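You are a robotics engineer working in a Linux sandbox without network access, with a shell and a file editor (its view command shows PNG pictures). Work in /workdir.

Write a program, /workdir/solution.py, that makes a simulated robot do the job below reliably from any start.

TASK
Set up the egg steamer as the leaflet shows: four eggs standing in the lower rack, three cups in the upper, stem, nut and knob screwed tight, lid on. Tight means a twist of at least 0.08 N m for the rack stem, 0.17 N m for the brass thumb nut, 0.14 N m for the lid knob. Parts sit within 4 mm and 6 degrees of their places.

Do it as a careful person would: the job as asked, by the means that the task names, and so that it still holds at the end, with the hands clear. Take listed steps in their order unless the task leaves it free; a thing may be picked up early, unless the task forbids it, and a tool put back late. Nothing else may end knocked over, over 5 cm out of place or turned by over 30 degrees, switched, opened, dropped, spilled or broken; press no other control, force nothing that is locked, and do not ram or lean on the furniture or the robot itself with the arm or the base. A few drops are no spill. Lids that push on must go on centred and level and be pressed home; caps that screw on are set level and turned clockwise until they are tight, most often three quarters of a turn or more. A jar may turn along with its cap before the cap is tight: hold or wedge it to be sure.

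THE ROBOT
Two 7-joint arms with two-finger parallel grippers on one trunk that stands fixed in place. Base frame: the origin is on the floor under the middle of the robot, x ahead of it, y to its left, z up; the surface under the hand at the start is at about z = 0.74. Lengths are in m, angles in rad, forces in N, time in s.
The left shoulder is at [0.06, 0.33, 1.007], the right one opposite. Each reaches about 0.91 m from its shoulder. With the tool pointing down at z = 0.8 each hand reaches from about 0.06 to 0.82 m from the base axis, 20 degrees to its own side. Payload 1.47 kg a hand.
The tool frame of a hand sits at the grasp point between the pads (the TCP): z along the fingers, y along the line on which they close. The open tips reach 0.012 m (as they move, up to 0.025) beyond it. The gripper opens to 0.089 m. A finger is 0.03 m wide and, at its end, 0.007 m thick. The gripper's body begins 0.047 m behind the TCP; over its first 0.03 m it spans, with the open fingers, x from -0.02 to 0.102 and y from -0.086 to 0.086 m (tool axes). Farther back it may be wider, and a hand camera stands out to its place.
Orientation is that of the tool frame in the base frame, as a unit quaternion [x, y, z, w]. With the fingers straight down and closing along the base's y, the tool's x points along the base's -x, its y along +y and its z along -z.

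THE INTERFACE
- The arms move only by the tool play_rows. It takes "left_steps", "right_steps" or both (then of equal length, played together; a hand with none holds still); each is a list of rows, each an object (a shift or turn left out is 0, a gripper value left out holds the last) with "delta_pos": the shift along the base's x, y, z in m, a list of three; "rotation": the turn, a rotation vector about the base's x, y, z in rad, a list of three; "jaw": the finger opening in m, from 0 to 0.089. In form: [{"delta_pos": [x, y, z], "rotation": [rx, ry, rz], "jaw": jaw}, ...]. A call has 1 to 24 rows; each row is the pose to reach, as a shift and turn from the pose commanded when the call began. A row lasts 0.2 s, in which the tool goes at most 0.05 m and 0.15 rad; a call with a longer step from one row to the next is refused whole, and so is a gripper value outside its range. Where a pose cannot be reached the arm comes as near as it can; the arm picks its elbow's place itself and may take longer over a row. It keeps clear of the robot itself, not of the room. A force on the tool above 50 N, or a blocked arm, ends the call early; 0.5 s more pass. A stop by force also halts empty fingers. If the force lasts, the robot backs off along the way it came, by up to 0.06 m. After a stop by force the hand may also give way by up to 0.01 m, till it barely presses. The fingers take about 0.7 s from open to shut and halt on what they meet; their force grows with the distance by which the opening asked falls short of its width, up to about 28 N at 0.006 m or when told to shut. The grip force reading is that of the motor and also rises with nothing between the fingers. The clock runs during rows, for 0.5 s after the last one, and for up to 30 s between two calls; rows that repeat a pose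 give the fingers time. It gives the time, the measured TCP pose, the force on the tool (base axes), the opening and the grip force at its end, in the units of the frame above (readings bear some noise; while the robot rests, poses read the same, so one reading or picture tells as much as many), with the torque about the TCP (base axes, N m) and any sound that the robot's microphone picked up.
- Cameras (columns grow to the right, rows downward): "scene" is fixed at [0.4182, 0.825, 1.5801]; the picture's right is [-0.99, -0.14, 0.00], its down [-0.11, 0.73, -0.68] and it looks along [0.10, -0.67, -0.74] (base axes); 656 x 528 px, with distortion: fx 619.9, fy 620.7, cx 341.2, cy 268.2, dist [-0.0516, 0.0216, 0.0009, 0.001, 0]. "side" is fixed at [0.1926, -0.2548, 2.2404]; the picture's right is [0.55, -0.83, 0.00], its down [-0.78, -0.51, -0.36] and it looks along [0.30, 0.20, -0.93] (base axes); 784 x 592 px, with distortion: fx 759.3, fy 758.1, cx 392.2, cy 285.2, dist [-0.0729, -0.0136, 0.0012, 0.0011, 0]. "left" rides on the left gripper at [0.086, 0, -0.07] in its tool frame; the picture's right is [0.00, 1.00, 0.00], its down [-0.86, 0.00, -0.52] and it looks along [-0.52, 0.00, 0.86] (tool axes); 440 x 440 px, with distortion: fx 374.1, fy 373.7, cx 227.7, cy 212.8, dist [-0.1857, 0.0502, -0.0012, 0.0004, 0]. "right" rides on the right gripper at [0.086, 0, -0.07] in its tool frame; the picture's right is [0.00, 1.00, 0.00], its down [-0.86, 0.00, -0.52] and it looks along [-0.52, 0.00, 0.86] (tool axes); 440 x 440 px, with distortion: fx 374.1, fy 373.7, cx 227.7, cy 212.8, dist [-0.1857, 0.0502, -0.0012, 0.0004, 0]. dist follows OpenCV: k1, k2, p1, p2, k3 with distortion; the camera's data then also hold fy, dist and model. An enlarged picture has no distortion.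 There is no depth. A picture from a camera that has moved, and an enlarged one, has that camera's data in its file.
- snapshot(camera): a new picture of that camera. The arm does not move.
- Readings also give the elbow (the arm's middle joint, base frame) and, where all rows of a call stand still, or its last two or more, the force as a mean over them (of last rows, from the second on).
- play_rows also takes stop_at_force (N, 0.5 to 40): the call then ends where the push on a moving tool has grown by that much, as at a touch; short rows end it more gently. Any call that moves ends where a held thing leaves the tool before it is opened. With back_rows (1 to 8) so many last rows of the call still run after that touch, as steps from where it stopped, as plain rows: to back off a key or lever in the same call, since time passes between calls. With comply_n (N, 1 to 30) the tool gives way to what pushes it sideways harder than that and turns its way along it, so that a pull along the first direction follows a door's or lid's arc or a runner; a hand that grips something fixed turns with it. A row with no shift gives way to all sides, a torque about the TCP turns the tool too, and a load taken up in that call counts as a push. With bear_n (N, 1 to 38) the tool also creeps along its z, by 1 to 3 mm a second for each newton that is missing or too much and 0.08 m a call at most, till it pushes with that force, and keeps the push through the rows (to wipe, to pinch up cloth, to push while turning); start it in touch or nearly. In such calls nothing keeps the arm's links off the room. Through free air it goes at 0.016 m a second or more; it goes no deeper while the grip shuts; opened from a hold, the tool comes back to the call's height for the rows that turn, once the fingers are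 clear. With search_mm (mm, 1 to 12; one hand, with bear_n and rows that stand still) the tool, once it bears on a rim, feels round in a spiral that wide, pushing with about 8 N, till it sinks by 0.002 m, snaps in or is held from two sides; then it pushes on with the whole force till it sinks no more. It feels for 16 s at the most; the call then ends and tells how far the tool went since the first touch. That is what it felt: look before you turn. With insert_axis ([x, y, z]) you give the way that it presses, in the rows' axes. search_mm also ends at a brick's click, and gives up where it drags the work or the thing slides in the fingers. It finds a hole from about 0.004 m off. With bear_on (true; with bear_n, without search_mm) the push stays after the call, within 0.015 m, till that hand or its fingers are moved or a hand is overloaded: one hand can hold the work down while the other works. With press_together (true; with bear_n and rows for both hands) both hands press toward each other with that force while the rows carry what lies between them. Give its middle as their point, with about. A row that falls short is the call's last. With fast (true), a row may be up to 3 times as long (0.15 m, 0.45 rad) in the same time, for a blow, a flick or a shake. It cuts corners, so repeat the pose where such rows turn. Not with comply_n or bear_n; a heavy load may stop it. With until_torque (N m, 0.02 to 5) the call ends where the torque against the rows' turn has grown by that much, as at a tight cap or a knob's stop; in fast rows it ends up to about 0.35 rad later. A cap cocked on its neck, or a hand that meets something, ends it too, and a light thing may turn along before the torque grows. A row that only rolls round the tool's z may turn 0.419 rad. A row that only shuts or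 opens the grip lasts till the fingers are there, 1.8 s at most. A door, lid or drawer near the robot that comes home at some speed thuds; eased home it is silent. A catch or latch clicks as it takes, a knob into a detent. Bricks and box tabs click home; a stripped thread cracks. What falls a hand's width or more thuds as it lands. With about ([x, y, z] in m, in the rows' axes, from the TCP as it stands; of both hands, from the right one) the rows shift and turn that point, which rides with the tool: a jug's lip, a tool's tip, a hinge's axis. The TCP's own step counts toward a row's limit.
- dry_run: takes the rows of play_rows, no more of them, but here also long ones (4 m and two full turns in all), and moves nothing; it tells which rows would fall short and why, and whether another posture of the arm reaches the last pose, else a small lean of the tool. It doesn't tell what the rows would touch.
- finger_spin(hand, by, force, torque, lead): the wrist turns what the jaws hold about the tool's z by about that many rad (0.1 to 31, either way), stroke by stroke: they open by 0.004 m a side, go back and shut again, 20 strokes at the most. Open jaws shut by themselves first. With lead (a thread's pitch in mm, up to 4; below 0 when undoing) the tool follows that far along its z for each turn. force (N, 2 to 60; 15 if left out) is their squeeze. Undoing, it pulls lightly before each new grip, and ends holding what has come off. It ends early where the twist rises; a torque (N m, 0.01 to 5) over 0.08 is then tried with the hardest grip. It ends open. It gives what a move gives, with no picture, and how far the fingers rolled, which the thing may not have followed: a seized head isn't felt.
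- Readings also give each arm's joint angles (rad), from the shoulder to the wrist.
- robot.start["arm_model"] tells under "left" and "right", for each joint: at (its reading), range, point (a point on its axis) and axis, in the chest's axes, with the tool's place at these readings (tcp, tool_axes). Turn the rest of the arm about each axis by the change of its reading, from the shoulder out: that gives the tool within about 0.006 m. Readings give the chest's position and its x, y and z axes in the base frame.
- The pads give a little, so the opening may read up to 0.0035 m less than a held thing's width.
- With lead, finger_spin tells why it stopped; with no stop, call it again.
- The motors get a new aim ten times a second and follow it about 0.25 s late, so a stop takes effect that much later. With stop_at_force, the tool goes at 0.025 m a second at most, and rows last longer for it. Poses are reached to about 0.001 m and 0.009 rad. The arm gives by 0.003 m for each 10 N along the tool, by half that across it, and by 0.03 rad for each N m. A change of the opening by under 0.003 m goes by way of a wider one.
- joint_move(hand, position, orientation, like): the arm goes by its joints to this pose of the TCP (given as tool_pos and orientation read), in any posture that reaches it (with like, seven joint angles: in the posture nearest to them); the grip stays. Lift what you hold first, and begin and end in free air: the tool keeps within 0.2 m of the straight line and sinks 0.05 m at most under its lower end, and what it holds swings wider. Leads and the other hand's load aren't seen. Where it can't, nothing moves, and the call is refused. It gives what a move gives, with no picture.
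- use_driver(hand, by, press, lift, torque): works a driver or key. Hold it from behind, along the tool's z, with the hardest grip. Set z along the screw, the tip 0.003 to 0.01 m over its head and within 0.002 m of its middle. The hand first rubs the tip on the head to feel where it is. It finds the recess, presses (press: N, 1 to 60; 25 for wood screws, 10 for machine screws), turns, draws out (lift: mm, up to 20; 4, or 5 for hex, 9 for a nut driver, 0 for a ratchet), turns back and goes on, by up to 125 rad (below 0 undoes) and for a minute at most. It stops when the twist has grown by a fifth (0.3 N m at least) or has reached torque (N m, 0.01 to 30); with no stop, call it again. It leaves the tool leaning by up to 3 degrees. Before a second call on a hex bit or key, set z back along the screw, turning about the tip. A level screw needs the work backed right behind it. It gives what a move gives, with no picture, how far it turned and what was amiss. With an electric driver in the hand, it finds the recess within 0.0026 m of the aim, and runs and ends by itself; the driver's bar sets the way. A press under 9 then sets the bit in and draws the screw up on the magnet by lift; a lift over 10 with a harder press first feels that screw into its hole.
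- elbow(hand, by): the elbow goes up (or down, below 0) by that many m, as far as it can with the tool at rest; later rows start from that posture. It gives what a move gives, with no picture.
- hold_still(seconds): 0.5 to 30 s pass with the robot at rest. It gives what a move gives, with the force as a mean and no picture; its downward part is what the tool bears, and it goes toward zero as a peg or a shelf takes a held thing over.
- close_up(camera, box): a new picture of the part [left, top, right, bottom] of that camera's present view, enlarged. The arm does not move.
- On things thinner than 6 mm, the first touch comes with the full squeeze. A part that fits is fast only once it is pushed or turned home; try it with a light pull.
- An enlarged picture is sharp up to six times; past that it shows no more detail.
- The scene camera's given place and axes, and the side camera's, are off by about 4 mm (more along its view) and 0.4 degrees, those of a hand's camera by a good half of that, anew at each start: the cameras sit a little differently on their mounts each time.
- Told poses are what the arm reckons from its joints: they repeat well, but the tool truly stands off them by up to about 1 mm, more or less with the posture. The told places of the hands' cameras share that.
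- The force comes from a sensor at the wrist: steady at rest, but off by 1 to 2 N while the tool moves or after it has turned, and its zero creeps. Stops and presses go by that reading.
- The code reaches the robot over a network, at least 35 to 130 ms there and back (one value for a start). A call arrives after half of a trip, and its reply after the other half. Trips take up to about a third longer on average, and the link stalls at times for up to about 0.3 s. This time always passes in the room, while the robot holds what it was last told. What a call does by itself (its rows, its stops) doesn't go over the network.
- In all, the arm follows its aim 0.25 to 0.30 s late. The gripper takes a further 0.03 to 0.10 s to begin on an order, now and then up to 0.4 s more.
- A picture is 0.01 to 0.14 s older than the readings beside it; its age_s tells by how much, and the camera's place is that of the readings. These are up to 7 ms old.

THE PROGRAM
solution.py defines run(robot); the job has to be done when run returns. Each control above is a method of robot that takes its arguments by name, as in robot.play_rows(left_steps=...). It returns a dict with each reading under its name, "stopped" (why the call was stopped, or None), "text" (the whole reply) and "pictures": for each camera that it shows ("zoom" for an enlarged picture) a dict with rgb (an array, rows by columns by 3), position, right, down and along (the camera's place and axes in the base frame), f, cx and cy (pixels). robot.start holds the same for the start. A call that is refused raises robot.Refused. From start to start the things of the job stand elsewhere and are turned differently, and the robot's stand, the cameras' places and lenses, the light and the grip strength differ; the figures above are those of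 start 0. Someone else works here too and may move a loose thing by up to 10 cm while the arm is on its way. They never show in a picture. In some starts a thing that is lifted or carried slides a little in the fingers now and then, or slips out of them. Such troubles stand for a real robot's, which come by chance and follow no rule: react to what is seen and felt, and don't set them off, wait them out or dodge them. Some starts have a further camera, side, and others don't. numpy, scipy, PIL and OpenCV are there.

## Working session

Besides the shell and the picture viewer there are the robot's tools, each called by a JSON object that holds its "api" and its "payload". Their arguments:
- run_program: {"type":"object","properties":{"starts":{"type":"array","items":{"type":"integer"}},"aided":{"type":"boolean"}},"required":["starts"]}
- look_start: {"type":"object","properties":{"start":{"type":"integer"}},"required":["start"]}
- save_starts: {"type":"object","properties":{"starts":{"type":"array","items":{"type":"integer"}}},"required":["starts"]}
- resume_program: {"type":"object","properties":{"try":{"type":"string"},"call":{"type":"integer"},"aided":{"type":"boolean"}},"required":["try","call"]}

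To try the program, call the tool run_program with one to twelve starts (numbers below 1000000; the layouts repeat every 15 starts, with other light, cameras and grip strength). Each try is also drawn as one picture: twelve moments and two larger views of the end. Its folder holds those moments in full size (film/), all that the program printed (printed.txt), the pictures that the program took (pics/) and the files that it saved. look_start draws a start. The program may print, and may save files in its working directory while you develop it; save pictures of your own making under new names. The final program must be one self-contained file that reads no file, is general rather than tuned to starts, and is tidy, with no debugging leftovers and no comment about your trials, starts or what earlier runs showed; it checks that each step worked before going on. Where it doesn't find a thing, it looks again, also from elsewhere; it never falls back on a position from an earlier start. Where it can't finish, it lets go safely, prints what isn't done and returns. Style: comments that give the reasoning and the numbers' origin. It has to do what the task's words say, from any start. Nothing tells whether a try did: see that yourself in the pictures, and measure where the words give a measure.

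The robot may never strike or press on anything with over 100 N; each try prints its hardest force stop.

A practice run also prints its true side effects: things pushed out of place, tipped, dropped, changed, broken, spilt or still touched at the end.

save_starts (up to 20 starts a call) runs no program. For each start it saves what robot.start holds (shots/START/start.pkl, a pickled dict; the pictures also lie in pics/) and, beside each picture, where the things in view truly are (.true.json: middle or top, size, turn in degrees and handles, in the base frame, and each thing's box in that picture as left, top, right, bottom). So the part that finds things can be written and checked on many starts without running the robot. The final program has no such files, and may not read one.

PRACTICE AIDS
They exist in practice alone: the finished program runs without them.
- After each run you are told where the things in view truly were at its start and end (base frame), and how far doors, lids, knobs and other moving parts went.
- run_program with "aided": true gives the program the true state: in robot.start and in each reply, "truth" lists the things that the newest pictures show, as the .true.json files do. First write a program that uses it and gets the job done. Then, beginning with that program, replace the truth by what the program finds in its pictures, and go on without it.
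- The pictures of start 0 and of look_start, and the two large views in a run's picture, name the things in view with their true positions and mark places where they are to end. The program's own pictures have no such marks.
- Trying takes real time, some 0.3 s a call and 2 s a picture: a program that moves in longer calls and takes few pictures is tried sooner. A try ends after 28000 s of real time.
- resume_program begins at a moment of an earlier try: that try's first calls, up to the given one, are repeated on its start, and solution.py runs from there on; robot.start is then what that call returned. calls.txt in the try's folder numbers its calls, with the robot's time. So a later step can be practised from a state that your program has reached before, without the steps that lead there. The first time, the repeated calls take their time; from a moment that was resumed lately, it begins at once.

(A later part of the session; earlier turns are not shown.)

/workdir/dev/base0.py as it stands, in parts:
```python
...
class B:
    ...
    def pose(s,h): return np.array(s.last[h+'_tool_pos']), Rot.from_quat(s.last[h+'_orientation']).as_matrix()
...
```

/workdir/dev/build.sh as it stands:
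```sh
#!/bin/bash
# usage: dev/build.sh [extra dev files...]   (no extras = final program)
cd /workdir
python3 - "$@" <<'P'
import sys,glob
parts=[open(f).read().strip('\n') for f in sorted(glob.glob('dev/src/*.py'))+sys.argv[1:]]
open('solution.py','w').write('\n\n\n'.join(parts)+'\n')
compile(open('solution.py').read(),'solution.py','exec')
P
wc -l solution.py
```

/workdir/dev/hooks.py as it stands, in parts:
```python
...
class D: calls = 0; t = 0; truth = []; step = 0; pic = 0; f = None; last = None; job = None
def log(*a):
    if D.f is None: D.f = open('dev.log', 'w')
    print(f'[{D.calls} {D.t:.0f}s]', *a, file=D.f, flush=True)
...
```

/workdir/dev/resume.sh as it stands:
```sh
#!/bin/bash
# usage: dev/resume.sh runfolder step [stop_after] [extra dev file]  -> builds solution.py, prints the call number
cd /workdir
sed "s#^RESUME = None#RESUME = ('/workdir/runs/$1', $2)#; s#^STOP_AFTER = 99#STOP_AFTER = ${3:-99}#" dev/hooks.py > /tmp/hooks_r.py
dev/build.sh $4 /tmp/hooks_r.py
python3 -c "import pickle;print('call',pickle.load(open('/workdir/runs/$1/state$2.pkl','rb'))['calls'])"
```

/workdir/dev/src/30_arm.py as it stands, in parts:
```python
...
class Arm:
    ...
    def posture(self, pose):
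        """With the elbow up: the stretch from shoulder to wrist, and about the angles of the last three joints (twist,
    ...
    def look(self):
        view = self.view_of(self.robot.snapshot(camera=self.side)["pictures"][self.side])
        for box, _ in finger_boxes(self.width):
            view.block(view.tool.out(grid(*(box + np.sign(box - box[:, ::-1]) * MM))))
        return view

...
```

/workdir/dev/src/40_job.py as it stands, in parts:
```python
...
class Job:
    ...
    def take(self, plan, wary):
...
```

{"api": "run_program", "payload": {"starts": [22,41,15,16,18,19,20,21,24,27,28,30], "aided": true}}

```text
start 22: the program ran to its end; ended at 1474 s after 681 calls; force stops 0; side effects: none; picture: runs/026_start22/film.png
truly, at the start (base frame, m): steamer pot middle [0.62, 0.03, 0.766], turned -96.0 degrees; egg rack middle [0.576, 0.378, 0.769], turned -90.0 degrees; steamer ring middle [0.718, -0.187, 0.783], turned -90.0 degrees; cup rack middle [0.724, 0.242, 0.752], turned -90.0 degrees; glass steamer lid middle [0.583, -0.312, 0.765], turned -90.0 degrees; brown hen egg middle [0.434, 0.277, 0.768], turned -123.0 degrees; brown hen egg middle [0.396, 0.074, 0.768], turned -66.0 degrees; brown hen egg middle [0.757, 0.504, 0.768], turned 82.0 degrees; brown hen egg middle [0.423, 0.207, 0.768], turned 85.0 degrees; poaching cup middle [0.725, 0.376, 0.756], turned -110.0 degrees; poaching cup middle [0.85, 0.406, 0.752], turned 32.0 degrees; poaching cup middle [0.42, -0.185, 0.752], turned -10.0 degrees; rack stem middle [0.775, -0.355, 0.782], turned -90.0 degrees; brass thumb nut middle [0.881, -0.335, 0.746], turned -4.0 degrees; lid knob middle [0.926, -0.388, 0.753], turned -70.0 degrees; grey lid tray middle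 [0.65, -0.25, 0.747], turned -90.0 degrees
truly, at the end (base frame, m): steamer pot middle [0.619, 0.03, 0.766], turned -96.0 degrees; egg rack middle [0.62, 0.03, 0.77], turned -97.0 degrees; steamer ring middle [0.619, 0.03, 0.825], turned -66.0 degrees; cup rack middle [0.62, 0.03, 0.845], turned -96.0 degrees; glass steamer lid middle [0.619, 0.031, 0.879], turned -42.0 degrees; brown hen egg middle [0.58, -0.002, 0.778], turned 154.0 degrees; brown hen egg middle [0.661, 0.061, 0.778], turned -5.0 degrees; brown hen egg middle [0.652, -0.01, 0.778], turned 119.0 degrees; brown hen egg middle [0.589, 0.07, 0.778], turned -112.0 degrees; poaching cup middle [0.599, 0.075, 0.837], turned -176.0 degrees; poaching cup middle [0.592, -0.009, 0.837], turned -95.0 degrees; poaching cup middle [0.668, 0.026, 0.837], turned 101.0 degrees; rack stem middle [0.62, 0.03, 0.824], turned -52.0 degrees; brass thumb nut middle [0.62, 0.03, 0.86], turned 44.0 degrees; lid knob middle [0.5, 0.001, 0.755], turned -152.0 degrees; grey egg tray middle [0.65, 0.31, 0.748], turned -90.0 degrees
Trying again: stopped in row 5 (left hand): the held thing left the tool; the commanded pose is now the measured one
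Trying again: DROP TEST nut back 40
Trying again: DROP TEST cup back 43
Trying again: DROP TEST lid back 30
Trying again: DROP TEST knob back 6
Trying again: no hold for the knob
Trying again: no hold for the knob
Trying again: no hold for the knob
Trying again: no hold for the knob
Trying again: no hold for the knob
Trying again: no hold for the knob
Stopped, as the knob can't be brought to its place. Not done: 1 knob to be put in place; the knob to be screwed tight

start 41: the program ran to its end; ended at 418 s after 158 calls; force stops 7, the hardest at 50 N; side effects: none; picture: runs/026_start41/film.png
truly, at the start (base frame, m): steamer pot middle [0.643, 0.028, 0.766], turned -88.0 degrees; egg rack middle [0.481, 0.399, 0.768], turned -118.0 degrees; steamer ring middle [0.718, -0.187, 0.783], turned -90.0 degrees; cup rack middle [0.724, 0.242, 0.752], turned -90.0 degrees; glass steamer lid middle [0.583, -0.312, 0.765], turned -90.0 degrees; brown hen egg middle [0.651, 0.374, 0.772], turned -114.0 degrees; brown hen egg middle [0.413, 0.219, 0.761], turned -84.0 degrees; brown hen egg middle [0.441, 0.149, 0.768], turned 1.0 degrees; brown hen egg middle [0.445, 0.072, 0.768], turned 56.0 degrees; poaching cup middle [0.928, 0.375, 0.752], turned 161.0 degrees; poaching cup middle [0.732, 0.435, 0.756], turned 65.0 degrees; poaching cup middle [0.539, -0.143, 0.756], turned -38.0 degrees; rack stem middle [0.775, -0.355, 0.782], turned -90.0 degrees; brass thumb nut middle [0.646, -0.452, 0.746], turned 158.0 degrees; lid knob middle [0.895, -0.37, 0.753], turned -164.0 degrees; grey egg tray middle [0.65, 0.31, 0.748], turned -90.0 degrees
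truly, at the end (base frame, m): steamer pot middle [0.643, 0.028, 0.766], turned -88.0 degrees; egg rack middle [0.644, 0.028, 0.77], turned -179.0 degrees; steamer ring middle [0.718, -0.187, 0.783], turned -90.0 degrees; cup rack middle [0.724, 0.242, 0.752], turned -90.0 degrees; glass steamer lid middle [0.583, -0.312, 0.765], turned -90.0 degrees; brown hen egg middle [0.647, 0.377, 0.772], turned -114.0 degrees; brown hen egg middle [0.413, 0.219, 0.761], turned -84.0 degrees; brown hen egg middle [0.441, 0.149, 0.768], turned 1.0 degrees; brown hen egg middle [0.445, 0.072, 0.768], turned 56.0 degrees; poaching cup middle [0.928, 0.375, 0.752], turned 161.0 degrees; poaching cup middle [0.732, 0.435, 0.756], turned 65.0 degrees; poaching cup middle [0.539, -0.143, 0.756], turned -38.0 degrees; rack stem middle [0.654, -0.001, 0.798], turned -59.0 degrees; brass thumb nut middle [0.646, -0.452, 0.746], turned 158.0 degrees; lid knob middle [0.895, -0.37, 0.753], turned -164.0 degrees; grey egg tray middle [0.65, 0.31, 0.748], turned -90.0 degrees
Trying again: DROP TEST stem back 32
Trying again: stopped in row 9 (right hand): the force on the tool passed its limit at 50 N (the readings are from after the stop); the commanded pose is now the measured one
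Trying again: stopped in row 3 (right hand): the force on the tool passed its limit at 50 N (the readings are from after the stop); the commanded pose is now the measured one
Trying again: stopped in row 3 (right hand): the force on the tool passed its limit at 50 N (the readings are from after the stop); the commanded pose is now the measured one
Trying again: stopped in row 2 (right hand): the force on the tool passed its limit at 50 N (the readings are from after the stop); the commanded pose is now the measured one
Trying again: stopped in row 3 (right hand): the force on the tool passed its limit at 50 N (the readings are from after the stop); the commanded pose is now the measured one
Trying again: stopped in row 3 (right hand): the force on the tool passed its limit at 50 N (the readings are from after the stop); the commanded pose is now the measured one
Trying again: stopped in row 3 (right hand): the force on the tool passed its limit at 50 N (the readings are from after the stop); the commanded pose is now the measured one
Stopped, as the stem can't be brought to its place. Not done: 1 cup rack to be put in place; 1 ring to be put in place; 1 lid to be put in place; 3 cup to be put in place; 4 egg to be put in place; 1 nut to be put in place; 1 knob to be put in place; 1 stem to be put in place; the stem to be screwed tight; the nut to be screwed tight; the knob to be screwed tight

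start 15: the program ran to its end; ended at 670 s after 348 calls; force stops 0; side effects: st egg2 broken; picture: runs/026_start15/film.png
truly, at the start (base frame, m): steamer pot middle [0.65, 0.03, 0.766], turned -90.0 degrees; egg rack middle [0.576, 0.378, 0.769], turned -90.0 degrees; steamer ring middle [0.718, -0.187, 0.783], turned -90.0 degrees; cup rack middle [0.724, 0.242, 0.752], turned -90.0 degrees; glass steamer lid middle [0.583, -0.312, 0.765], turned -90.0 degrees; brown hen egg middle [0.434, 0.058, 0.768], turned 13.0 degrees; brown hen egg middle [0.428, 0.235, 0.768], turned 85.0 degrees; brown hen egg middle [0.451, 0.159, 0.768], turned 83.0 degrees; brown hen egg middle [0.596, 0.186, 0.775], turned -90.0 degrees; poaching cup middle [0.741, 0.395, 0.756], turned -119.0 degrees; poaching cup middle [0.878, 0.323, 0.752], turned 100.0 degrees; poaching cup middle [0.424, -0.097, 0.752], turned -93.0 degrees; rack stem middle [0.775, -0.355, 0.782], turned -90.0 degrees; brass thumb nut middle [0.538, -0.193, 0.75], turned 5.0 degrees; lid knob middle [0.888, -0.384, 0.753], turned 107.0 degrees; grey lid tray middle [0.65, -0.25, 0.747], turned -90.0 degrees
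truly, at the end (base frame, m): steamer pot middle [0.65, 0.03, 0.766], turned -90.0 degrees; egg rack middle [0.65, 0.029, 0.77], turned -92.0 degrees; steamer ring middle [0.65, 0.03, 0.825], turned -91.0 degrees; cup rack middle [0.65, 0.028, 0.845], turned -89.0 degrees; glass steamer lid middle [0.583, -0.312, 0.765], turned -90.0 degrees; brown hen egg middle [0.615, 0.066, 0.778], turned 162.0 degrees; brown hen egg middle [0.685, -0.008, 0.778], turned -67.0 degrees; brown hen egg middle [-8.702, 5.497, -59.972], turned -9.0 degrees; brown hen egg middle [0.687, 0.064, 0.778], turned -32.0 degrees; poaching cup middle [0.741, 0.395, 0.756], turned -119.0 degrees; poaching cup middle [0.878, 0.323, 0.752], turned 100.0 degrees; poaching cup middle [0.424, -0.097, 0.752], turned -93.0 degrees; rack stem middle [0.65, 0.029, 0.824], turned -62.0 degrees; brass thumb nut middle [0.671, 0.033, 0.773], turned -111.0 degrees; lid knob middle [0.888, -0.384, 0.753], turned 107.0 degrees; grey egg tray middle [0.65, 0.31, 0.748], turned -90.0 degrees
Trying again: the nut has slipped
Trying again: DROP TEST nut back 43
Stopped, as the nut is nowhere to be seen. Not done: 1 lid to be put in place; 3 cup to be put in place; 1 nut to be put in place; 1 knob to be put in place; the nut to be screwed tight; the knob to be screwed tight

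start 16: the program ran to its end; ended at 346 s after 140 calls; force stops 0; side effects: none; picture: runs/026_start16/film.png
truly, at the start (base frame, m): steamer pot middle [0.65, -0.07, 0.766], turned -90.0 degrees; egg rack middle [0.576, 0.278, 0.769], turned -90.0 degrees; steamer ring middle [0.718, -0.287, 0.783], turned -90.0 degrees; cup rack middle [0.724, 0.142, 0.752], turned -90.0 degrees; glass steamer lid middle [0.583, -0.412, 0.765], turned -90.0 degrees; brown hen egg middle [0.413, 0.183, 0.768], turned -170.0 degrees; brown hen egg middle [0.43, 0.05, 0.768], turned -58.0 degrees; brown hen egg middle [0.596, 0.154, 0.775], turned -90.0 degrees; brown hen egg middle [0.596, 0.086, 0.775], turned -90.0 degrees; poaching cup middle [0.706, 0.33, 0.756], turned -90.0 degrees; poaching cup middle [0.775, 0.274, 0.756], turned -90.0 degrees; poaching cup middle [0.428, -0.239, 0.752], turned -67.0 degrees; rack stem middle [0.775, -0.455, 0.782], turned -90.0 degrees; brass thumb nut middle [0.851, -0.345, 0.746], turned 82.0 degrees; lid knob middle [0.918, -0.451, 0.753], turned 28.0 degrees; grey egg tray middle [0.65, 0.21, 0.748], turned -90.0 degrees
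truly, at the end (base frame, m): steamer pot middle [0.65, -0.07, 0.766], turned -90.0 degrees; egg rack middle [0.65, -0.07, 0.77], turned -90.0 degrees; steamer ring middle [0.718, -0.287, 0.783], turned -90.0 degrees; cup rack middle [0.724, 0.142, 0.752], turned -90.0 degrees; glass steamer lid middle [0.583, -0.412, 0.765], turned -90.0 degrees; brown hen egg middle [0.413, 0.183, 0.768], turned -170.0 degrees; brown hen egg middle [0.43, 0.05, 0.768], turned -58.0 degrees; brown hen egg middle [0.596, 0.154, 0.775], turned -90.0 degrees; brown hen egg middle [0.596, 0.086, 0.775], turned -90.0 degrees; poaching cup middle [0.706, 0.33, 0.756], turned -90.0 degrees; poaching cup middle [0.775, 0.274, 0.756], turned -90.0 degrees; poaching cup middle [0.428, -0.239, 0.752], turned -67.0 degrees; rack stem middle [0.613, -0.109, 0.766], turned -92.0 degrees; brass thumb nut middle [0.851, -0.345, 0.746], turned 82.0 degrees; lid knob middle [0.918, -0.451, 0.753], turned 28.0 degrees; grey lid tray middle [0.65, -0.35, 0.747], turned -90.0 degrees
Trying again: DROP TEST stem back 31
Trying again: the right arm falls short
Trying again: the right arm falls short
Trying again: the right arm falls short
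Trying again: the right arm falls short
Trying again: the right arm falls short
Trying again: the right arm falls short
Trying again: the right arm falls short
Stopped, as the stem can't be brought to its place. Not done: 1 cup rack to be put in place; 1 ring to be put in place; 1 lid to be put in place; 3 cup to be put in place; 4 egg to be put in place; 1 nut to be put in place; 1 knob to be put in place; 1 stem to be put in place; the stem to be screwed tight; the nut to be screwed tight; the knob to be screwed tight

start 18: the program ran to its end; ended at 1196 s after 628 calls; force stops 0; side effects: none; picture: runs/026_start18/film.png
truly, at the start (base frame, m): steamer pot middle [0.617, -0.032, 0.766], turned -89.0 degrees; egg rack middle [0.509, 0.4, 0.768], turned -9.0 degrees; steamer ring middle [0.718, -0.237, 0.783], turned -90.0 degrees; cup rack middle [0.724, 0.192, 0.752], turned -90.0 degrees; glass steamer lid middle [0.583, -0.362, 0.765], turned -90.0 degrees; brown hen egg middle [0.401, -0.011, 0.768], turned -110.0 degrees; brown hen egg middle [0.448, 0.214, 0.768], turned 106.0 degrees; brown hen egg middle [0.659, 0.351, 0.772], turned -97.0 degrees; brown hen egg middle [0.596, 0.136, 0.775], turned -90.0 degrees; poaching cup middle [0.905, 0.283, 0.752], turned -140.0 degrees; poaching cup middle [0.755, 0.379, 0.756], turned 141.0 degrees; poaching cup middle [0.509, -0.173, 0.756], turned -96.0 degrees; rack stem middle [0.775, -0.405, 0.782], turned -90.0 degrees; brass thumb nut middle [0.886, -0.28, 0.746], turned 16.0 degrees; lid knob middle [0.67, -0.507, 0.753], turned -150.0 degrees; grey egg tray middle [0.65, 0.26, 0.748], turned -90.0 degrees
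truly, at the end (base frame, m): steamer pot middle [0.617, -0.032, 0.766], turned -89.0 degrees; egg rack middle [0.616, -0.032, 0.77], turned -1.0 degrees; steamer ring middle [0.616, -0.033, 0.825], turned -74.0 degrees; cup rack middle [0.616, -0.031, 0.845], turned -89.0 degrees; glass steamer lid middle [0.615, -0.033, 0.879], turned -61.0 degrees; brown hen egg middle [0.58, 0.005, 0.778], turned -17.0 degrees; brown hen egg middle [0.579, -0.067, 0.778], turned -16.0 degrees; brown hen egg middle [0.651, -0.068, 0.778], turned 111.0 degrees; brown hen egg middle [0.652, 0.004, 0.778], turned -16.0 degrees; poaching cup middle [0.592, 0.011, 0.837], turned -79.0 degrees; poaching cup middle [0.593, -0.075, 0.837], turned 27.0 degrees; poaching cup middle [0.666, -0.031, 0.837], turned -58.0 degrees; rack stem middle [0.616, -0.032, 0.824], turned -61.0 degrees; brass thumb nut middle [0.616, -0.032, 0.86], turned -12.0 degrees; lid knob middle [0.615, -0.033, 0.902], turned 28.0 degrees; grey lid tray middle [0.65, -0.3, 0.747], turned -90.0 degrees
Trying again: DROP TEST cup back 29
Trying again: DROP TEST knob back 50
The steamer is set up.

start 19: the program ran to its end; ended at 404 s after 164 calls; force stops 0; side effects: none; picture: runs/026_start19/film.png
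truly, at the start (base frame, m): steamer pot middle [0.65, -0.02, 0.766], turned -90.0 degrees; egg rack middle [0.576, 0.328, 0.769], turned -90.0 degrees; steamer ring middle [0.718, -0.237, 0.783], turned -90.0 degrees; cup rack middle [0.724, 0.192, 0.752], turned -90.0 degrees; glass steamer lid middle [0.583, -0.362, 0.765], turned -90.0 degrees; brown hen egg middle [0.443, 0.077, 0.768], turned -7.0 degrees; brown hen egg middle [0.501, 0.175, 0.77], turned 56.0 degrees; brown hen egg middle [0.413, 0.011, 0.768], turned 9.0 degrees; brown hen egg middle [0.596, 0.136, 0.775], turned -90.0 degrees; poaching cup middle [0.706, 0.38, 0.756], turned -90.0 degrees; poaching cup middle [0.783, 0.373, 0.756], turned -92.0 degrees; poaching cup middle [0.436, -0.091, 0.752], turned 149.0 degrees; rack stem middle [0.775, -0.405, 0.782], turned -90.0 degrees; brass thumb nut middle [0.862, -0.46, 0.746], turned 133.0 degrees; lid knob middle [0.79, -0.497, 0.753], turned -98.0 degrees; grey egg tray middle [0.65, 0.26, 0.748], turned -90.0 degrees
truly, at the end (base frame, m): steamer pot middle [0.65, -0.02, 0.766], turned -90.0 degrees; egg rack middle [0.65, -0.02, 0.77], turned -90.0 degrees; steamer ring middle [0.718, -0.237, 0.783], turned -90.0 degrees; cup rack middle [0.724, 0.192, 0.752], turned -90.0 degrees; glass steamer lid middle [0.583, -0.362, 0.765], turned -90.0 degrees; brown hen egg middle [0.443, 0.077, 0.768], turned -7.0 degrees; brown hen egg middle [0.501, 0.175, 0.77], turned 56.0 degrees; brown hen egg middle [0.413, 0.011, 0.768], turned 9.0 degrees; brown hen egg middle [0.596, 0.136, 0.775], turned -90.0 degrees; poaching cup middle [0.706, 0.38, 0.756], turned -90.0 degrees; poaching cup middle [0.783, 0.373, 0.756], turned -92.0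 degrees; poaching cup middle [0.436, -0.091, 0.752], turned 149.0 degrees; rack stem middle [0.659, -0.044, 0.798], turned -61.0 degrees; brass thumb nut middle [0.862, -0.46, 0.746], turned 133.0 degrees; lid knob middle [0.79, -0.497, 0.753], turned -98.0 degrees; grey lid tray middle [0.65, -0.3, 0.747], turned -90.0 degrees
Trying again: the egg rack has slipped
Trying again: DROP TEST stem back 27
Trying again: the right arm falls short
Trying again: the right arm falls short
Trying again: the right arm falls short
Trying again: the right arm falls short
Trying again: the right arm falls short
Trying again: the right arm falls short
Trying again: the right arm falls short
Stopped, as the stem can't be brought to its place. Not done: 1 cup rack to be put in place; 1 ring to be put in place; 1 lid to be put in place; 3 cup to be put in place; 4 egg to be put in place; 1 nut to be put in place; 1 knob to be put in place; 1 stem to be put in place; the stem to be screwed tight; the nut to be screwed tight; the knob to be screwed tight

start 20: the program ran to its end; ended at 1453 s after 718 calls; force stops 0; side effects: none; picture: runs/026_start20/film.png
truly, at the start (base frame, m): steamer pot middle [0.657, -0.06, 0.766], turned -89.0 degrees; egg rack middle [0.576, 0.278, 0.769], turned -90.0 degrees; steamer ring middle [0.718, -0.287, 0.783], turned -90.0 degrees; cup rack middle [0.724, 0.142, 0.752], turned -90.0 degrees; glass steamer lid middle [0.583, -0.412, 0.765], turned -90.0 degrees; brown hen egg middle [0.389, 0.109, 0.768], turned 44.0 degrees; brown hen egg middle [0.528, 0.086, 0.775], turned -90.0 degrees; brown hen egg middle [0.414, -0.075, 0.768], turned -159.0 degrees; brown hen egg middle [0.46, 0.049, 0.768], turned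 6.0 degrees; poaching cup middle [0.706, 0.33, 0.756], turned -90.0 degrees; poaching cup middle [0.789, 0.345, 0.756], turned 131.0 degrees; poaching cup middle [0.564, -0.278, 0.756], turned -85.0 degrees; rack stem middle [0.775, -0.455, 0.782], turned -90.0 degrees; brass thumb nut middle [0.914, -0.363, 0.746], turned 174.0 degrees; lid knob middle [0.458, -0.259, 0.753], turned 19.0 degrees; grey lid tray middle [0.65, -0.35, 0.747], turned -90.0 degrees
truly, at the end (base frame, m): steamer pot middle [0.656, -0.06, 0.766], turned -90.0 degrees; egg rack middle [0.655, -0.061, 0.77], turned -91.0 degrees; steamer ring middle [0.656, -0.06, 0.825], turned -130.0 degrees; cup rack middle [0.656, -0.06, 0.845], turned -89.0 degrees; glass steamer lid middle [0.656, -0.06, 0.879], turned -49.0 degrees; brown hen egg middle [0.691, -0.097, 0.778], turned -46.0 degrees; brown hen egg middle [0.692, -0.025, 0.778], turned -91.0 degrees; brown hen egg middle [0.619, -0.096, 0.778], turned 44.0 degrees; brown hen egg middle [0.62, -0.024, 0.778], turned 98.0 degrees; poaching cup middle [0.705, -0.059, 0.837], turned -164.0 degrees; poaching cup middle [0.63, -0.018, 0.837], turned 72.0 degrees; poaching cup middle [0.632, -0.103, 0.837], turned 42.0 degrees; rack stem middle [0.655, -0.061, 0.824], turned -45.0 degrees; brass thumb nut middle [0.655, -0.061, 0.86], turned -70.0 degrees; lid knob middle [0.656, -0.06, 0.902], turned 14.0 degrees; grey lid tray middle [0.65, -0.35, 0.747], turned -90.0 degrees
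Trying again: stopped in row 5 (left hand): the held thing left the tool; the commanded pose is now the measured one
Trying again: DROP TEST ring back 2
Trying again: DROP TEST cup rack back 2
Trying again: DROP TEST cup back 15
Trying again: DROP TEST knob back 49
The steamer is set up.

start 21: the program ran to its end; ended at 385 s after 144 calls; force stops 0; side effects: none; picture: runs/026_start21/film.png
truly, at the start (base frame, m): steamer pot middle [0.632, -0.069, 0.766], turned -90.0 degrees; egg rack middle [0.519, 0.292, 0.769], turned 94.0 degrees; steamer ring middle [0.711, -0.275, 0.783], turned -91.0 degrees; cup rack middle [0.724, 0.146, 0.752], turned -90.0 degrees; glass steamer lid middle [0.574, -0.398, 0.765], turned -91.0 degrees; brown hen egg middle [0.528, 0.158, 0.775], turned -90.0 degrees; brown hen egg middle [0.412, -0.073, 0.768], turned -26.0 degrees; brown hen egg middle [0.413, 0.136, 0.768], turned -8.0 degrees; brown hen egg middle [0.708, 0.291, 0.772], turned -80.0 degrees; poaching cup middle [0.782, 0.349, 0.756], turned 77.0 degrees; poaching cup middle [0.78, 0.271, 0.756], turned 82.0 degrees; poaching cup middle [0.52, -0.258, 0.756], turned 41.0 degrees; rack stem middle [0.765, -0.444, 0.782], turned -91.0 degrees; brass thumb nut middle [0.844, -0.583, 0.746], turned 68.0 degrees; lid knob middle [0.702, -0.465, 0.757], turned -91.0 degrees; grey lid tray middle [0.642, -0.337, 0.747], turned -91.0 degrees
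truly, at the end (base frame, m): steamer pot middle [0.632, -0.069, 0.766], turned -90.0 degrees; egg rack middle [0.633, -0.069, 0.77], turned 89.0 degrees; steamer ring middle [0.711, -0.275, 0.783], turned -91.0 degrees; cup rack middle [0.724, 0.146, 0.752], turned -90.0 degrees; glass steamer lid middle [0.574, -0.398, 0.765], turned -91.0 degrees; brown hen egg middle [0.528, 0.158, 0.775], turned -90.0 degrees; brown hen egg middle [0.412, -0.073, 0.768], turned -26.0 degrees; brown hen egg middle [0.413, 0.136, 0.768], turned -8.0 degrees; brown hen egg middle [0.71, 0.298, 0.772], turned -79.0 degrees; poaching cup middle [0.782, 0.349, 0.756], turned 77.0 degrees; poaching cup middle [0.78, 0.271, 0.756], turned 82.0 degrees; poaching cup middle [0.52, -0.258, 0.756], turned 41.0 degrees; rack stem middle [0.649, -0.112, 0.798], turned -46.0 degrees; brass thumb nut middle [0.844, -0.583, 0.746], turned 68.0 degrees; lid knob middle [0.702, -0.465, 0.757], turned -91.0 degrees; grey lid tray middle [0.642, -0.337, 0.747], turned -91.0 degrees
Trying again: DROP TEST stem back 46
Trying again: no hold for the stem
Trying again: the stem isn't where it was
Trying again: stopped in row 7 (right hand): the arm was blocked; the commanded pose is now the measured one
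Trying again: stopped in row 2 (right hand): the arm was blocked; the commanded pose is now the measured one
Trying again: stopped in row 2 (right hand): the arm was blocked (forearm on something outside); the commanded pose is now the measured one
Trying again: stopped in row 2 (right hand): the arm was blocked; the commanded pose is now the measured one
Trying again: stopped in row 2 (right hand): the arm was blocked; the commanded pose is now the measured one
Stopped, as the stem can't be brought to its place. Not done: 1 cup rack to be put in place; 1 ring to be put in place; 1 lid to be put in place; 3 cup to be put in place; 4 egg to be put in place; 1 nut to be put in place; 1 knob to be put in place; 1 stem to be put in place; the stem to be screwed tight; the nut to be screwed tight; the knob to be screwed tight

start 24: the program ran to its end; ended at 1099 s after 564 calls; force stops 0; side effects: none; picture: runs/026_start24/film.png
truly, at the start (base frame, m): steamer pot middle [0.65, -0.02, 0.766], turned -90.0 degrees; egg rack middle [0.576, 0.328, 0.769], turned -90.0 degrees; steamer ring middle [0.718, -0.237, 0.783], turned -90.0 degrees; cup rack middle [0.724, 0.192, 0.752], turned -90.0 degrees; glass steamer lid middle [0.583, -0.362, 0.765], turned -90.0 degrees; brown hen egg middle [0.428, -0.036, 0.768], turned 114.0 degrees; brown hen egg middle [0.528, 0.136, 0.775], turned -90.0 degrees; brown hen egg middle [0.396, 0.237, 0.768], turned 116.0 degrees; brown hen egg middle [0.596, 0.136, 0.775], turned -90.0 degrees; poaching cup middle [0.706, 0.38, 0.756], turned -90.0 degrees; poaching cup middle [0.898, 0.313, 0.752], turned 57.0 degrees; poaching cup middle [0.563, -0.169, 0.756], turned -54.0 degrees; rack stem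 middle [0.775, -0.405, 0.782], turned -90.0 degrees; brass thumb nut middle [0.87, -0.46, 0.746], turned 13.0 degrees; grey lid tray middle [0.65, -0.3, 0.747], turned -90.0 degrees; grey egg tray middle [0.65, 0.26, 0.748], turned -90.0 degrees
truly, at the end (base frame, m): steamer pot middle [0.65, -0.02, 0.766], turned -90.0 degrees; egg rack middle [0.649, -0.02, 0.77], turned -85.0 degrees; steamer ring middle [0.649, -0.019, 0.825], turned -75.0 degrees; cup rack middle [0.649, -0.019, 0.845], turned -87.0 degrees; glass steamer lid middle [0.583, -0.362, 0.765], turned -90.0 degrees; brown hen egg middle [0.616, -0.059, 0.778], turned 48.0 degrees; brown hen egg middle [0.61, 0.013, 0.778], turned -130.0 degrees; brown hen egg middle [0.688, -0.052, 0.773], turned 80.0 degrees; brown hen egg middle [0.682, 0.019, 0.778], turned -10.0 degrees; poaching cup middle [0.461, -0.069, 0.752], turned -131.0 degrees; poaching cup middle [0.898, 0.313, 0.752], turned 57.0 degrees; poaching cup middle [0.624, -0.069, 0.845], turned 0.0 degrees; brass thumb nut middle [0.649, -0.02, 0.86], turned 11.0 degrees; lid knob middle [0.717, -0.396, 0.757], turned -35.0 degrees; grey lid tray middle [0.65, -0.3, 0.747], turned -90.0 degrees; grey egg tray middle [0.65, 0.26, 0.748], turned -90.0 degrees
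Trying again: the egg isn't where it was
Trying again: DROP TEST cup rack back 1
Trying again: DROP TEST cup back 13
Trying again: the cup doesn't go down
Trying again: the cup doesn't go down
Trying again: the cup doesn't go down
Trying again: the cup doesn't go down
Trying again: the cup doesn't go down
Trying again: the cup doesn't go down
Trying again: the cup doesn't go down
Stopped, as the cup can't be brought to its place. Not done: 1 lid to be put in place; 3 cup to be put in place; 1 knob to be put in place; the knob to be screwed tight

start 27: the program ran to its end; ended at 866 s after 435 calls; force stops 0; side effects: none; picture: runs/026_start27/film.png
truly, at the start (base frame, m): steamer pot middle [0.65, 0.03, 0.766], turned -90.0 degrees; egg rack middle [0.576, 0.378, 0.769], turned -90.0 degrees; steamer ring middle [0.718, -0.187, 0.783], turned -90.0 degrees; cup rack middle [0.724, 0.242, 0.752], turned -90.0 degrees; glass steamer lid middle [0.583, -0.312, 0.765], turned -90.0 degrees; brown hen egg middle [0.429, 0.264, 0.768], turned 140.0 degrees; brown hen egg middle [0.456, 0.099, 0.768], turned 173.0 degrees; brown hen egg middle [0.561, 0.236, 0.768], turned 177.0 degrees; brown hen egg middle [0.447, 0.02, 0.768], turned 52.0 degrees; poaching cup middle [0.918, 0.355, 0.752], turned 106.0 degrees; poaching cup middle [0.741, 0.386, 0.756], turned 37.0 degrees; poaching cup middle [0.407, -0.159, 0.752], turned 125.0 degrees; rack stem middle [0.775, -0.355, 0.782], turned -90.0 degrees; brass thumb nut middle [0.766, -0.449, 0.746], turned -19.0 degrees; lid knob middle [0.873, -0.463, 0.753], turned -89.0 degrees; grey lid tray middle [0.65, -0.25, 0.747], turned -90.0 degrees
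truly, at the end (base frame, m): steamer pot middle [0.65, 0.03, 0.766], turned -90.0 degrees; egg rack middle [0.65, 0.031, 0.77], turned -92.0 degrees; steamer ring middle [0.649, 0.03, 0.825], turned -90.0 degrees; cup rack middle [0.65, 0.031, 0.845], turned -90.0 degrees; glass steamer lid middle [0.583, -0.312, 0.765], turned -90.0 degrees; brown hen egg middle [0.613, -0.004, 0.778], turned 16.0 degrees; brown hen egg middle [0.616, 0.068, 0.778], turned -40.0 degrees; brown hen egg middle [0.685, -0.007, 0.778], turned 172.0 degrees; poaching cup middle [0.969, 0.355, 0.752], turned 105.0 degrees; poaching cup middle [0.626, 0.073, 0.837], turned -22.0 degrees; poaching cup middle [0.7, 0.032, 0.837], turned -176.0 degrees; rack stem middle [0.65, 0.031, 0.824], turned -62.0 degrees; brass thumb nut middle [0.65, 0.031, 0.86], turned 64.0 degrees; lid knob middle [0.873, -0.463, 0.753], turned -89.0 degrees; grey egg tray middle [0.65, 0.31, 0.748], turned -90.0 degrees; grey lid tray middle [0.65, -0.25, 0.747], turned -90.0 degrees
Trying again: the fingers missed the cup
Trying again: the cup isn't where it was
Trying again: no hold for the cup
Trying again: no hold for the cup
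Trying again: no hold for the cup
Trying again: no hold for the cup
Trying again: no hold for the cup
Trying again: no hold for the cup
Stopped, as the cup can't be brought to its place. Not done: 1 lid to be put in place; 1 cup to be put in place; 1 knob to be put in place; the knob to be screwed tight

start 28: the program ran to its end; ended at 497 s after 193 calls; force stops 4, the hardest at 59 N; side effects: none; picture: runs/026_start28/film.png
truly, at the start (base frame, m): steamer pot middle [0.643, 0.031, 0.766], turned -92.0 degrees; egg rack middle [0.544, 0.434, 0.768], turned 176.0 degrees; steamer ring middle [0.718, -0.187, 0.783], turned -90.0 degrees; cup rack middle [0.724, 0.242, 0.752], turned -90.0 degrees; glass steamer lid middle [0.583, -0.312, 0.765], turned -90.0 degrees; brown hen egg middle [0.506, 0.22, 0.772], turned 100.0 degrees; brown hen egg middle [0.419, 0.142, 0.768], turned 30.0 degrees; brown hen egg middle [0.596, 0.254, 0.775], turned -90.0 degrees; brown hen egg middle [0.421, -0.008, 0.768], turned 2.0 degrees; poaching cup middle [0.756, 0.43, 0.756], turned 81.0 degrees; poaching cup middle [0.919, 0.367, 0.752], turned -80.0 degrees; poaching cup middle [0.533, -0.163, 0.756], turned -26.0 degrees; rack stem middle [0.775, -0.355, 0.782], turned -90.0 degrees; brass thumb nut middle [0.848, -0.232, 0.746], turned 74.0 degrees; lid knob middle [0.885, -0.315, 0.753], turned 49.0 degrees; grey egg tray middle [0.65, 0.31, 0.748], turned -90.0 degrees
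truly, at the end (base frame, m): steamer pot middle [0.643, 0.031, 0.766], turned -92.0 degrees; egg rack middle [0.644, 0.031, 0.77], turned 177.0 degrees; steamer ring middle [0.718, -0.187, 0.783], turned -90.0 degrees; cup rack middle [0.724, 0.242, 0.752], turned -90.0 degrees; glass steamer lid middle [0.583, -0.312, 0.765], turned -90.0 degrees; brown hen egg middle [0.504, 0.224, 0.772], turned 101.0 degrees; brown hen egg middle [0.419, 0.142, 0.768], turned 30.0 degrees; brown hen egg middle [0.596, 0.254, 0.775], turned -90.0 degrees; brown hen egg middle [0.421, -0.008, 0.768], turned 2.0 degrees; poaching cup middle [0.756, 0.43, 0.756], turned 81.0 degrees; poaching cup middle [0.919, 0.367, 0.752], turned -80.0 degrees; poaching cup middle [0.533, -0.163, 0.756], turned -26.0 degrees; rack stem middle [0.651, 0.013, 0.798], turned -65.0 degrees; brass thumb nut middle [0.848, -0.232, 0.746], turned 74.0 degrees; lid knob middle [0.885, -0.315, 0.753], turned 49.0 degrees; grey egg tray middle [0.65, 0.31, 0.748], turned -90.0 degrees
Trying again: DROP TEST stem back 21
Trying again: the stem isn't where it was
Trying again: stopped in row 7 (right hand): the force on the tool passed its limit at 52 N (the readings are from after the stop); the commanded pose is now the measured one
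Trying again: stopped in row 6 (right hand): the force on the tool passed its limit at 52 N (the readings are from after the stop); the commanded pose is now the measured one
Trying again: stopped in row 8 (right hand): the force on the tool passed its limit at 50 N (the readings are from after the stop); the commanded pose is now the measured one
Trying again: stopped in row 2 (right hand): the arm was blocked; the commanded pose is now the measured one
Trying again: stopped in row 7 (right hand): the force on the tool passed its limit at 59 N (the readings are from after the stop); the commanded pose is now the measured one
Trying again: no hold for the stem
Stopped, as the stem can't be brought to its place. Not done: 1 cup rack to be put in place; 1 ring to be put in place; 1 lid to be put in place; 3 cup to be put in place; 4 egg to be put in place; 1 nut to be put in place; 1 knob to be put in place; 1 stem to be put in place; the stem to be screwed tight; the nut to be screwed tight; the knob to be screwed tight

start 30: the program ran to its end; ended at 707 s after 362 calls; force stops 0; side effects: st egg2 broken; picture: runs/026_start30/film.png
truly, at the start (base frame, m): steamer pot middle [0.65, 0.03, 0.766], turned -90.0 degrees; egg rack middle [0.576, 0.378, 0.769], turned -90.0 degrees; steamer ring middle [0.718, -0.187, 0.783], turned -90.0 degrees; cup rack middle [0.724, 0.242, 0.752], turned -90.0 degrees; glass steamer lid middle [0.583, -0.312, 0.765], turned -90.0 degrees; brown hen egg middle [0.434, 0.058, 0.768], turned 13.0 degrees; brown hen egg middle [0.428, 0.235, 0.768], turned 85.0 degrees; brown hen egg middle [0.451, 0.159, 0.768], turned 83.0 degrees; brown hen egg middle [0.596, 0.186, 0.775], turned -90.0 degrees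; poaching cup middle [0.741, 0.395, 0.756], turned -119.0 degrees; poaching cup middle [0.878, 0.323, 0.752], turned 100.0 degrees; poaching cup middle [0.424, -0.097, 0.752], turned -93.0 degrees; rack stem middle [0.775, -0.355, 0.782], turned -90.0 degrees; brass thumb nut middle [0.538, -0.193, 0.75], turned 5.0 degrees; lid knob middle [0.888, -0.384, 0.753], turned 107.0 degrees; grey egg tray middle [0.65, 0.31, 0.748], turned -90.0 degrees
truly, at the end (base frame, m): steamer pot middle [0.65, 0.03, 0.766], turned -90.0 degrees; egg rack middle [0.649, 0.03, 0.77], turned -88.0 degrees; steamer ring middle [0.649, 0.03, 0.825], turned -80.0 degrees; cup rack middle [0.65, 0.03, 0.845], turned -86.0 degrees; glass steamer lid middle [0.583, -0.312, 0.765], turned -90.0 degrees; brown hen egg middle [0.612, 0.065, 0.778], turned 166.0 degrees; brown hen egg middle [0.686, -0.005, 0.778], turned 12.0 degrees; brown hen egg middle [-8.702, 5.497, -59.972], turned -7.0 degrees; brown hen egg middle [0.684, 0.067, 0.778], turned -29.0 degrees; poaching cup middle [0.741, 0.395, 0.756], turned -119.0 degrees; poaching cup middle [0.878, 0.323, 0.752], turned 100.0 degrees; poaching cup middle [0.424, -0.097, 0.752], turned -93.0 degrees; rack stem middle [0.649, 0.03, 0.824], turned -56.0 degrees; brass thumb nut middle [0.631, -0.038, 0.772], turned 125.0 degrees; lid knob middle [0.888, -0.384, 0.753], turned 107.0 degrees; grey egg tray middle [0.65, 0.31, 0.748], turned -90.0 degrees
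Trying again: DROP TEST ring back 15
Trying again: the nut has slipped
Trying again: DROP TEST nut back 17
Stopped, as the nut is nowhere to be seen. Not done: 1 lid to be put in place; 3 cup to be put in place; 1 nut to be put in place; 1 knob to be put in place; the nut to be screwed tight; the knob to be screwed tight
```

```bash
cd /workdir; sed -n '/STEP 15/,$p' runs/026_start27/dev.log | cut -c1-200 | head -24; echo; sed -n '/STEP 3/,$p' runs/026_start41/dev.log | cut -c1-260 | head -30;  echo; sed -n '/DROP/,$p' runs/026_start19/dev.log | cut -c1-330 | head -16
```

```text
[401 794s] STEP 15 bring cup
[403 801s]   examine [77] cup s0.73 at [917.7 355.1 752.3] tilt 0.0/0 ERR [-0.3  0.1  0.3]
[403 801s]   plan l c8.9 h-15 l45 > h60 l45 off0 d10.0 gaps10,10 to [460.  80. 740.]
[405 804s]   last look [78] s0.73 seen 1.00 [0.2 0.1]
[408 809s] SETBACK the fingers missed the cup
[411 815s]   settle
[415 818s]   examine ('NOT THERE', 80) cup s0.73 at [917.7 355.1 752.3] tilt 0.0
[415 818s] SETBACK the cup isn't where it was
[419 822s]   suspects [82] [968.9 354.5] t0 s0.75/2.0;
[421 826s]   examine [83] cup s0.69 at [968.5 354.5 752.3] tilt 0.0/0 ERR [-0.5 -0.5  0.3]
[421 826s]   found cup s0.69 at [968.5 354.5 752.3] tilt 0.0/0 ERR [-0.5 -0.5  0.3]
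[423 832s]   examine [84] cup s0.72 at [968.6 354.6 752.3] tilt 0.0/0 ERR [-0.4 -0.4  0.3]
[423 832s] SETBACK no hold for the cup
[425 837s]   examine [85] cup s0.72 at [968.6 354.3 752.3] tilt 0.0/0 ERR [-0.4 -0.7  0.3]
[425 837s] SETBACK no hold for the cup
[427 843s]   examine [86] cup s0.71 at [968.6 354.3 752.3] tilt 0.0/0 ERR [-0.4 -0.7  0.3]
[427 843s] SETBACK no hold for the cup
[429 849s]   examine [87] cup s0.72 at [968.5 354.5 752.3] tilt 0.0/0 ERR [-0.5 -0.5  0.3]
[429 849s] SETBACK no hold for the cup
[431 854s]   examine [88] cup s0.71 at [968.4 354.5 752.3] tilt 0.0/0 ERR [-0.6 -0.5  0.3]
[431 854s] SETBACK no hold for the cup
[433 860s]   examine [89] cup s0.71 at [968.6 354.5 752.3] tilt 0.0/0 ERR [-0.4 -0.5  0.3]
[433 860s] SETBACK no hold for the cup
[433 860s] FAILURE the cup can't be brought to its place

[45 88s] STEP 3 bring stem
[48 99s]   examine [18] stem s0.70 at [ 774.6 -355.   782.5] tilt 0.0/0 ERR [-0.4  0.   0.5]
[48 99s]   plan r c1.3 h0 l7 > h31 l7 off-0 d14.0 gaps10,10 to [643.   28.8 784.9]
[51 101s]   last look [19] s0.68 seen 1.00 [0.2 0.2]
[54 108s]   took w14.7 f28 off[ 0.3 -0.  70.5]
[57 114s]   settle
[59 117s] SETBACK DROP TEST stem back 32
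[59 117s]   set_down w0.0
[64 132s]   dropped [21] [572.8  70.8 770.1] t92 s0.36/0.7;
[68 149s]   examine ('NOT THERE', 23) stem s0.36 at [572.8  70.8 770.1] tilt 92.0
[73 162s]   suspects [25] [531.5 -90.7] t90 s0.30/1.4;
[77 178s]   examine ('NOT THERE', 27) stem s0.30 at [531.5 -90.7 751.3] tilt 89.9
[103 228s]   settle
[103 228s]   suspects [39] [649.6 729.2] t90 s0.35/1.0; [796.2 606.7] t90 s0.35/2.0; [794.5 657.5] t90 s0.29/1.7; [797.7 696.3] t0 s0.28/1.0;
[108 244s]   examine ('NOT THERE', 41) stem s0.35 at [649.6 729.2 747.5] tilt 90.1
[112 251s]   examine ('NOT THERE', 43) stem s0.35 at [796.2 606.7 747.5] tilt 90.0
[116 255s]   examine ('NOT THERE', 45) stem s0.29 at [794.5 657.5 747.8] tilt 89.7
[120 259s]   examine ('NOT THERE', 47) stem s0.28 at [797.7 696.3 778.5] tilt 0.0
[129 274s]   settle
[144 292s]   settle
[148 307s]   settle
[149 317s]   settle
[149 317s]   suspects [59] [ 515.2 -683.1] t90 s0.55/1.8; [ 708.8 -505.4] t88 s0.39/2.4; [813.7 374.4] t90 s0.36/2.1; [1043.5 -552.3] t90 s0.29/1.0;
[150 324s]   stopped: stopped in row 9 (right hand): the force on the tool passed its limit at 50 N (the readings are from after the stop); the commanded pose is now the me
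[150 324s] SETBACK stopped in row 9 (right hand): the force on the tool passed its limit at 50 N (the readings are from after the stop); the commanded pose is now the measured one
[151 335s]   settle
[152 341s]   stopped: stopped in row 3 (right hand): the force on the tool passed its limit at 50 N (the readings are from after the stop); the commanded pose is now the me
[152 341s] SETBACK stopped in row 3 (right hand): the force on the tool passed its limit at 50 N (the readings are from after the stop); the commanded pose is now the measured one
[153 356s]   stopped: stopped in row 3 (right hand): the force on the tool passed its limit at 50 N (the readings are from after the stop); the commanded pose is now the me
[153 356s] SETBACK stopped in row 3 (right hand): the force on the tool passed its limit at 50 N (the readings are from after the stop); the commanded pose is now the measured one

[68 133s] SETBACK DROP TEST stem back 27
[68 133s]   set_down w0.0
[72 140s]   dropped [24] [571.4   2.6 761.9] t88 s0.35/0.5; [596.8  45.5 761.3] t91 s0.33/0.3;
[75 157s]   settle
[78 161s]   examine ('NOT THERE', 26) stem s0.35 at [571.4   2.6 761.9] tilt 87.6
[83 170s]   examine ('NOT THERE', 28) stem s0.33 at [596.8  45.5 761.3] tilt 90.7
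[89 189s]   suspects [30] [ 490.7 -182.6] t90 s0.32/1.0; [814.2 156.4] t90 s0.31/0.9; [734.1  94.3] t90 s0.30/1.3;
[93 204s]   examine ('NOT THERE', 32) stem s0.32 at [ 490.7 -182.6  751.2] tilt 89.9
[100 222s]   examine ('NOT THERE', 34) stem s0.31 at [814.2 156.4 747.3] tilt 89.6
[104 229s]   examine ('NOT THERE', 36) stem s0.30 at [734.1  94.3 747.6] tilt 90.4
[132 284s]   settle
[132 284s]   suspects [48] [1042.8 -334.7] t89 s0.36/2.0; [ 707.5 -704.9] t90 s0.34/1.0; [ 795.8 -650. ] t90 s0.27/1.4; [ 743.4 -687.4] t90 s0.26/1.0;
[134 295s]   settle
[136 297s]   settle
[136 297s] SETBACK the right arm falls short
[136 297s]     [[0.72, -0.29, -0.84, 2.22, 0.25, 1.03, 1.69], [-0.08, 1.13, -0.03, 0.42, 0.24, 1.73, 1.01]] t: 295.7
```

```bash
cd /workdir; grep -n "SETBACK" runs/022_start27/dev.log | cut -c1-150; sed -n '/STEP 15/,/STEP 16/p' runs/022_start27/dev.log | cut -c1-160 | head -12; sed -n '403,410p' runs/026_start27/calls.txt; ls runs/026_start27/pics | sed -n '76,84p'; ls runs/026_start27/film | head -20; python3 dev/show.py 026_start27 77 78 79r 80r 83 84r
```

```text
[445 874s] STEP 15 bring cup
[447 880s]   examine [78] cup s0.72 at [917.8 355.4 752.3] tilt 0.0/0 ERR [-0.2  0.4  0.3]
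[447 880s]   plan l c8.9 h-15 l45 > h60 l45 off-0 d10.0 gaps10,10 to [460.  80. 740.]
[449 884s]   settle
[450 884s]   last look [79] s0.72 seen 1.00 [ 0.2 -0.2]
[452 888s]   took w52.3 f26 off[-0.1  0.3  1.2]
[454 890s]   settle
[457 897s]   hold [80] moved [ 0.4 -0.1  0.4] turned [0.1 0.1 0.1] at [460.7  80.2 786.9] tilt 0.4/1 ERR [ 0.7  0.2 -0.1]
[459 902s]   lower -> 0.7 xy [-0.  -0.1] F [0.2 0.9 0.1]
[463 909s]   examine [81] cup s0.78 at [459.4  80.5 752.3] tilt 0.4/0 ERR [-0.6  0.5  0.3]
[463 909s]   plan l c1.3 h-57 l0 > h-117 l0 off0 d4.0 gaps10,10 to [624.2 -10.5 824.5]
[465 911s]   last look [82] s0.70 seen 1.00 [0.1 0.3]
403 800.7 s snapshot
404 804.1 s play_rows
405 804.2 s snapshot
406 806.3 s play_rows
407 807.7 s play_rows
408 809.1 s play_rows
409 812.2 s play_rows
410 814.2 s play_rows
190_left.png
192_left.json
192_left.png
194_left.json
194_left.png
196_left.json
196_left.png
202_left.json
202_left.png
00_0s.png
01_35s.png
02_66s.png
03_108s.png
04_156s.png
05_195s.png
06_279s.png
07_347s.png
08_483s.png
09_667s.png
10_747s.png
11_866s.png
```

View /tmp/m.png

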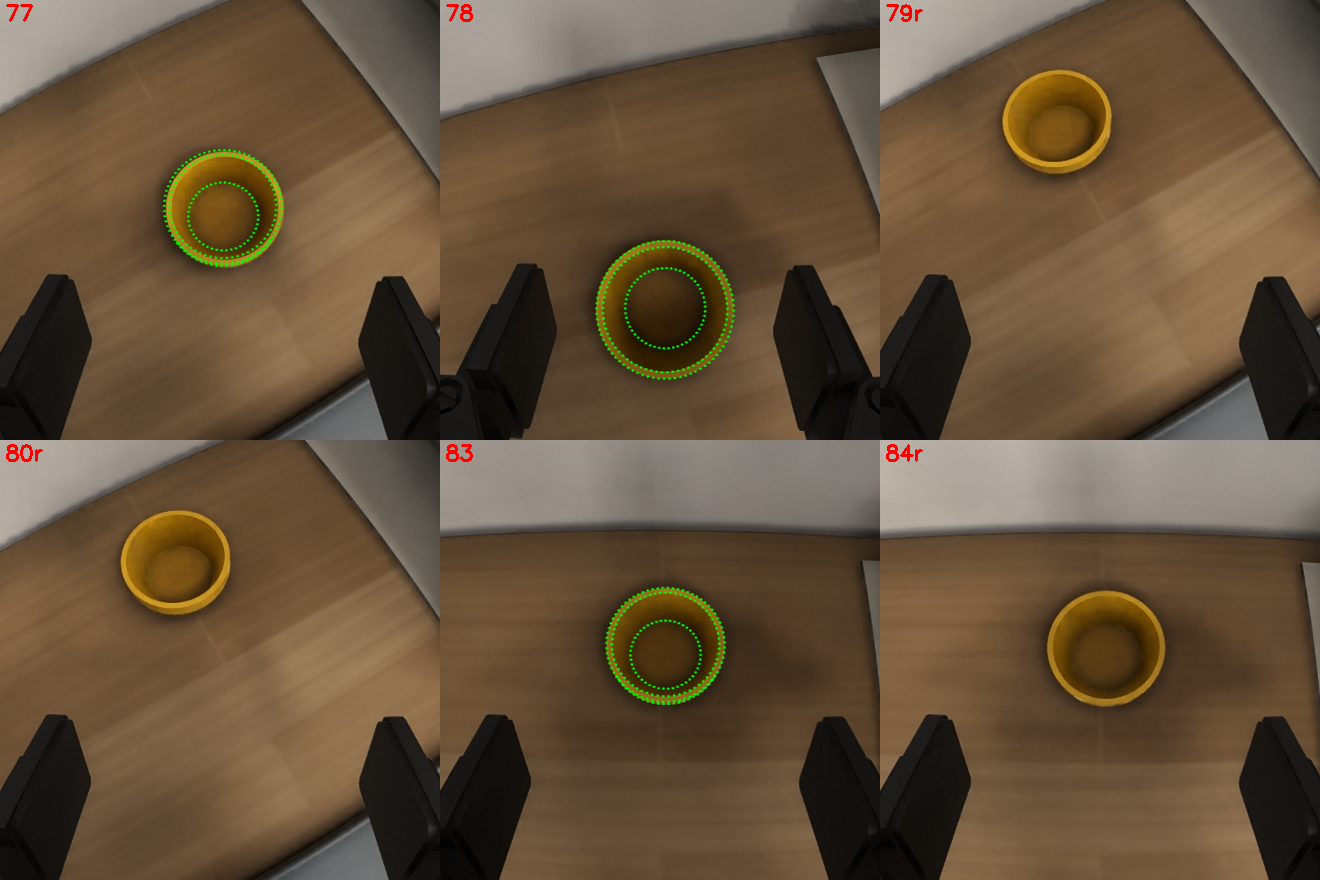

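```bash
cd /workdir; cat > dev/t_x.py <<'E'
_clasp0 = Job.clasp
def _clasp(self, arm, shape, opening):
    v = arm.look(); log('  before clasp', arm.pose.p * 1e3, arm.joints, [t['centre'] for t in D.truth if 'cup' in t['name'] and t['centre'][0] > 0.85])
    try: _clasp0(self, arm, shape, opening)
    finally:
        v = arm.look(); log('  after clasp', arm.pose.p * 1e3, arm.width, [t['centre'] for t in D.truth if 'cup' in t['name'] and t['centre'][0] > 0.85])
        raise Enough
Job.clasp = _clasp
_take0 = Job.take
def _take(self, plan, wary):
    log('  want', plan.take.p * 1e3, plan.arm.posture(plan.take)[0] * 1e3); return _take0(self, plan, wary)
Job.take = _take
E
dev/resume.sh 026_start27 15 99 dev/t_x.py
```

```text
1979 solution.py
call 401
```

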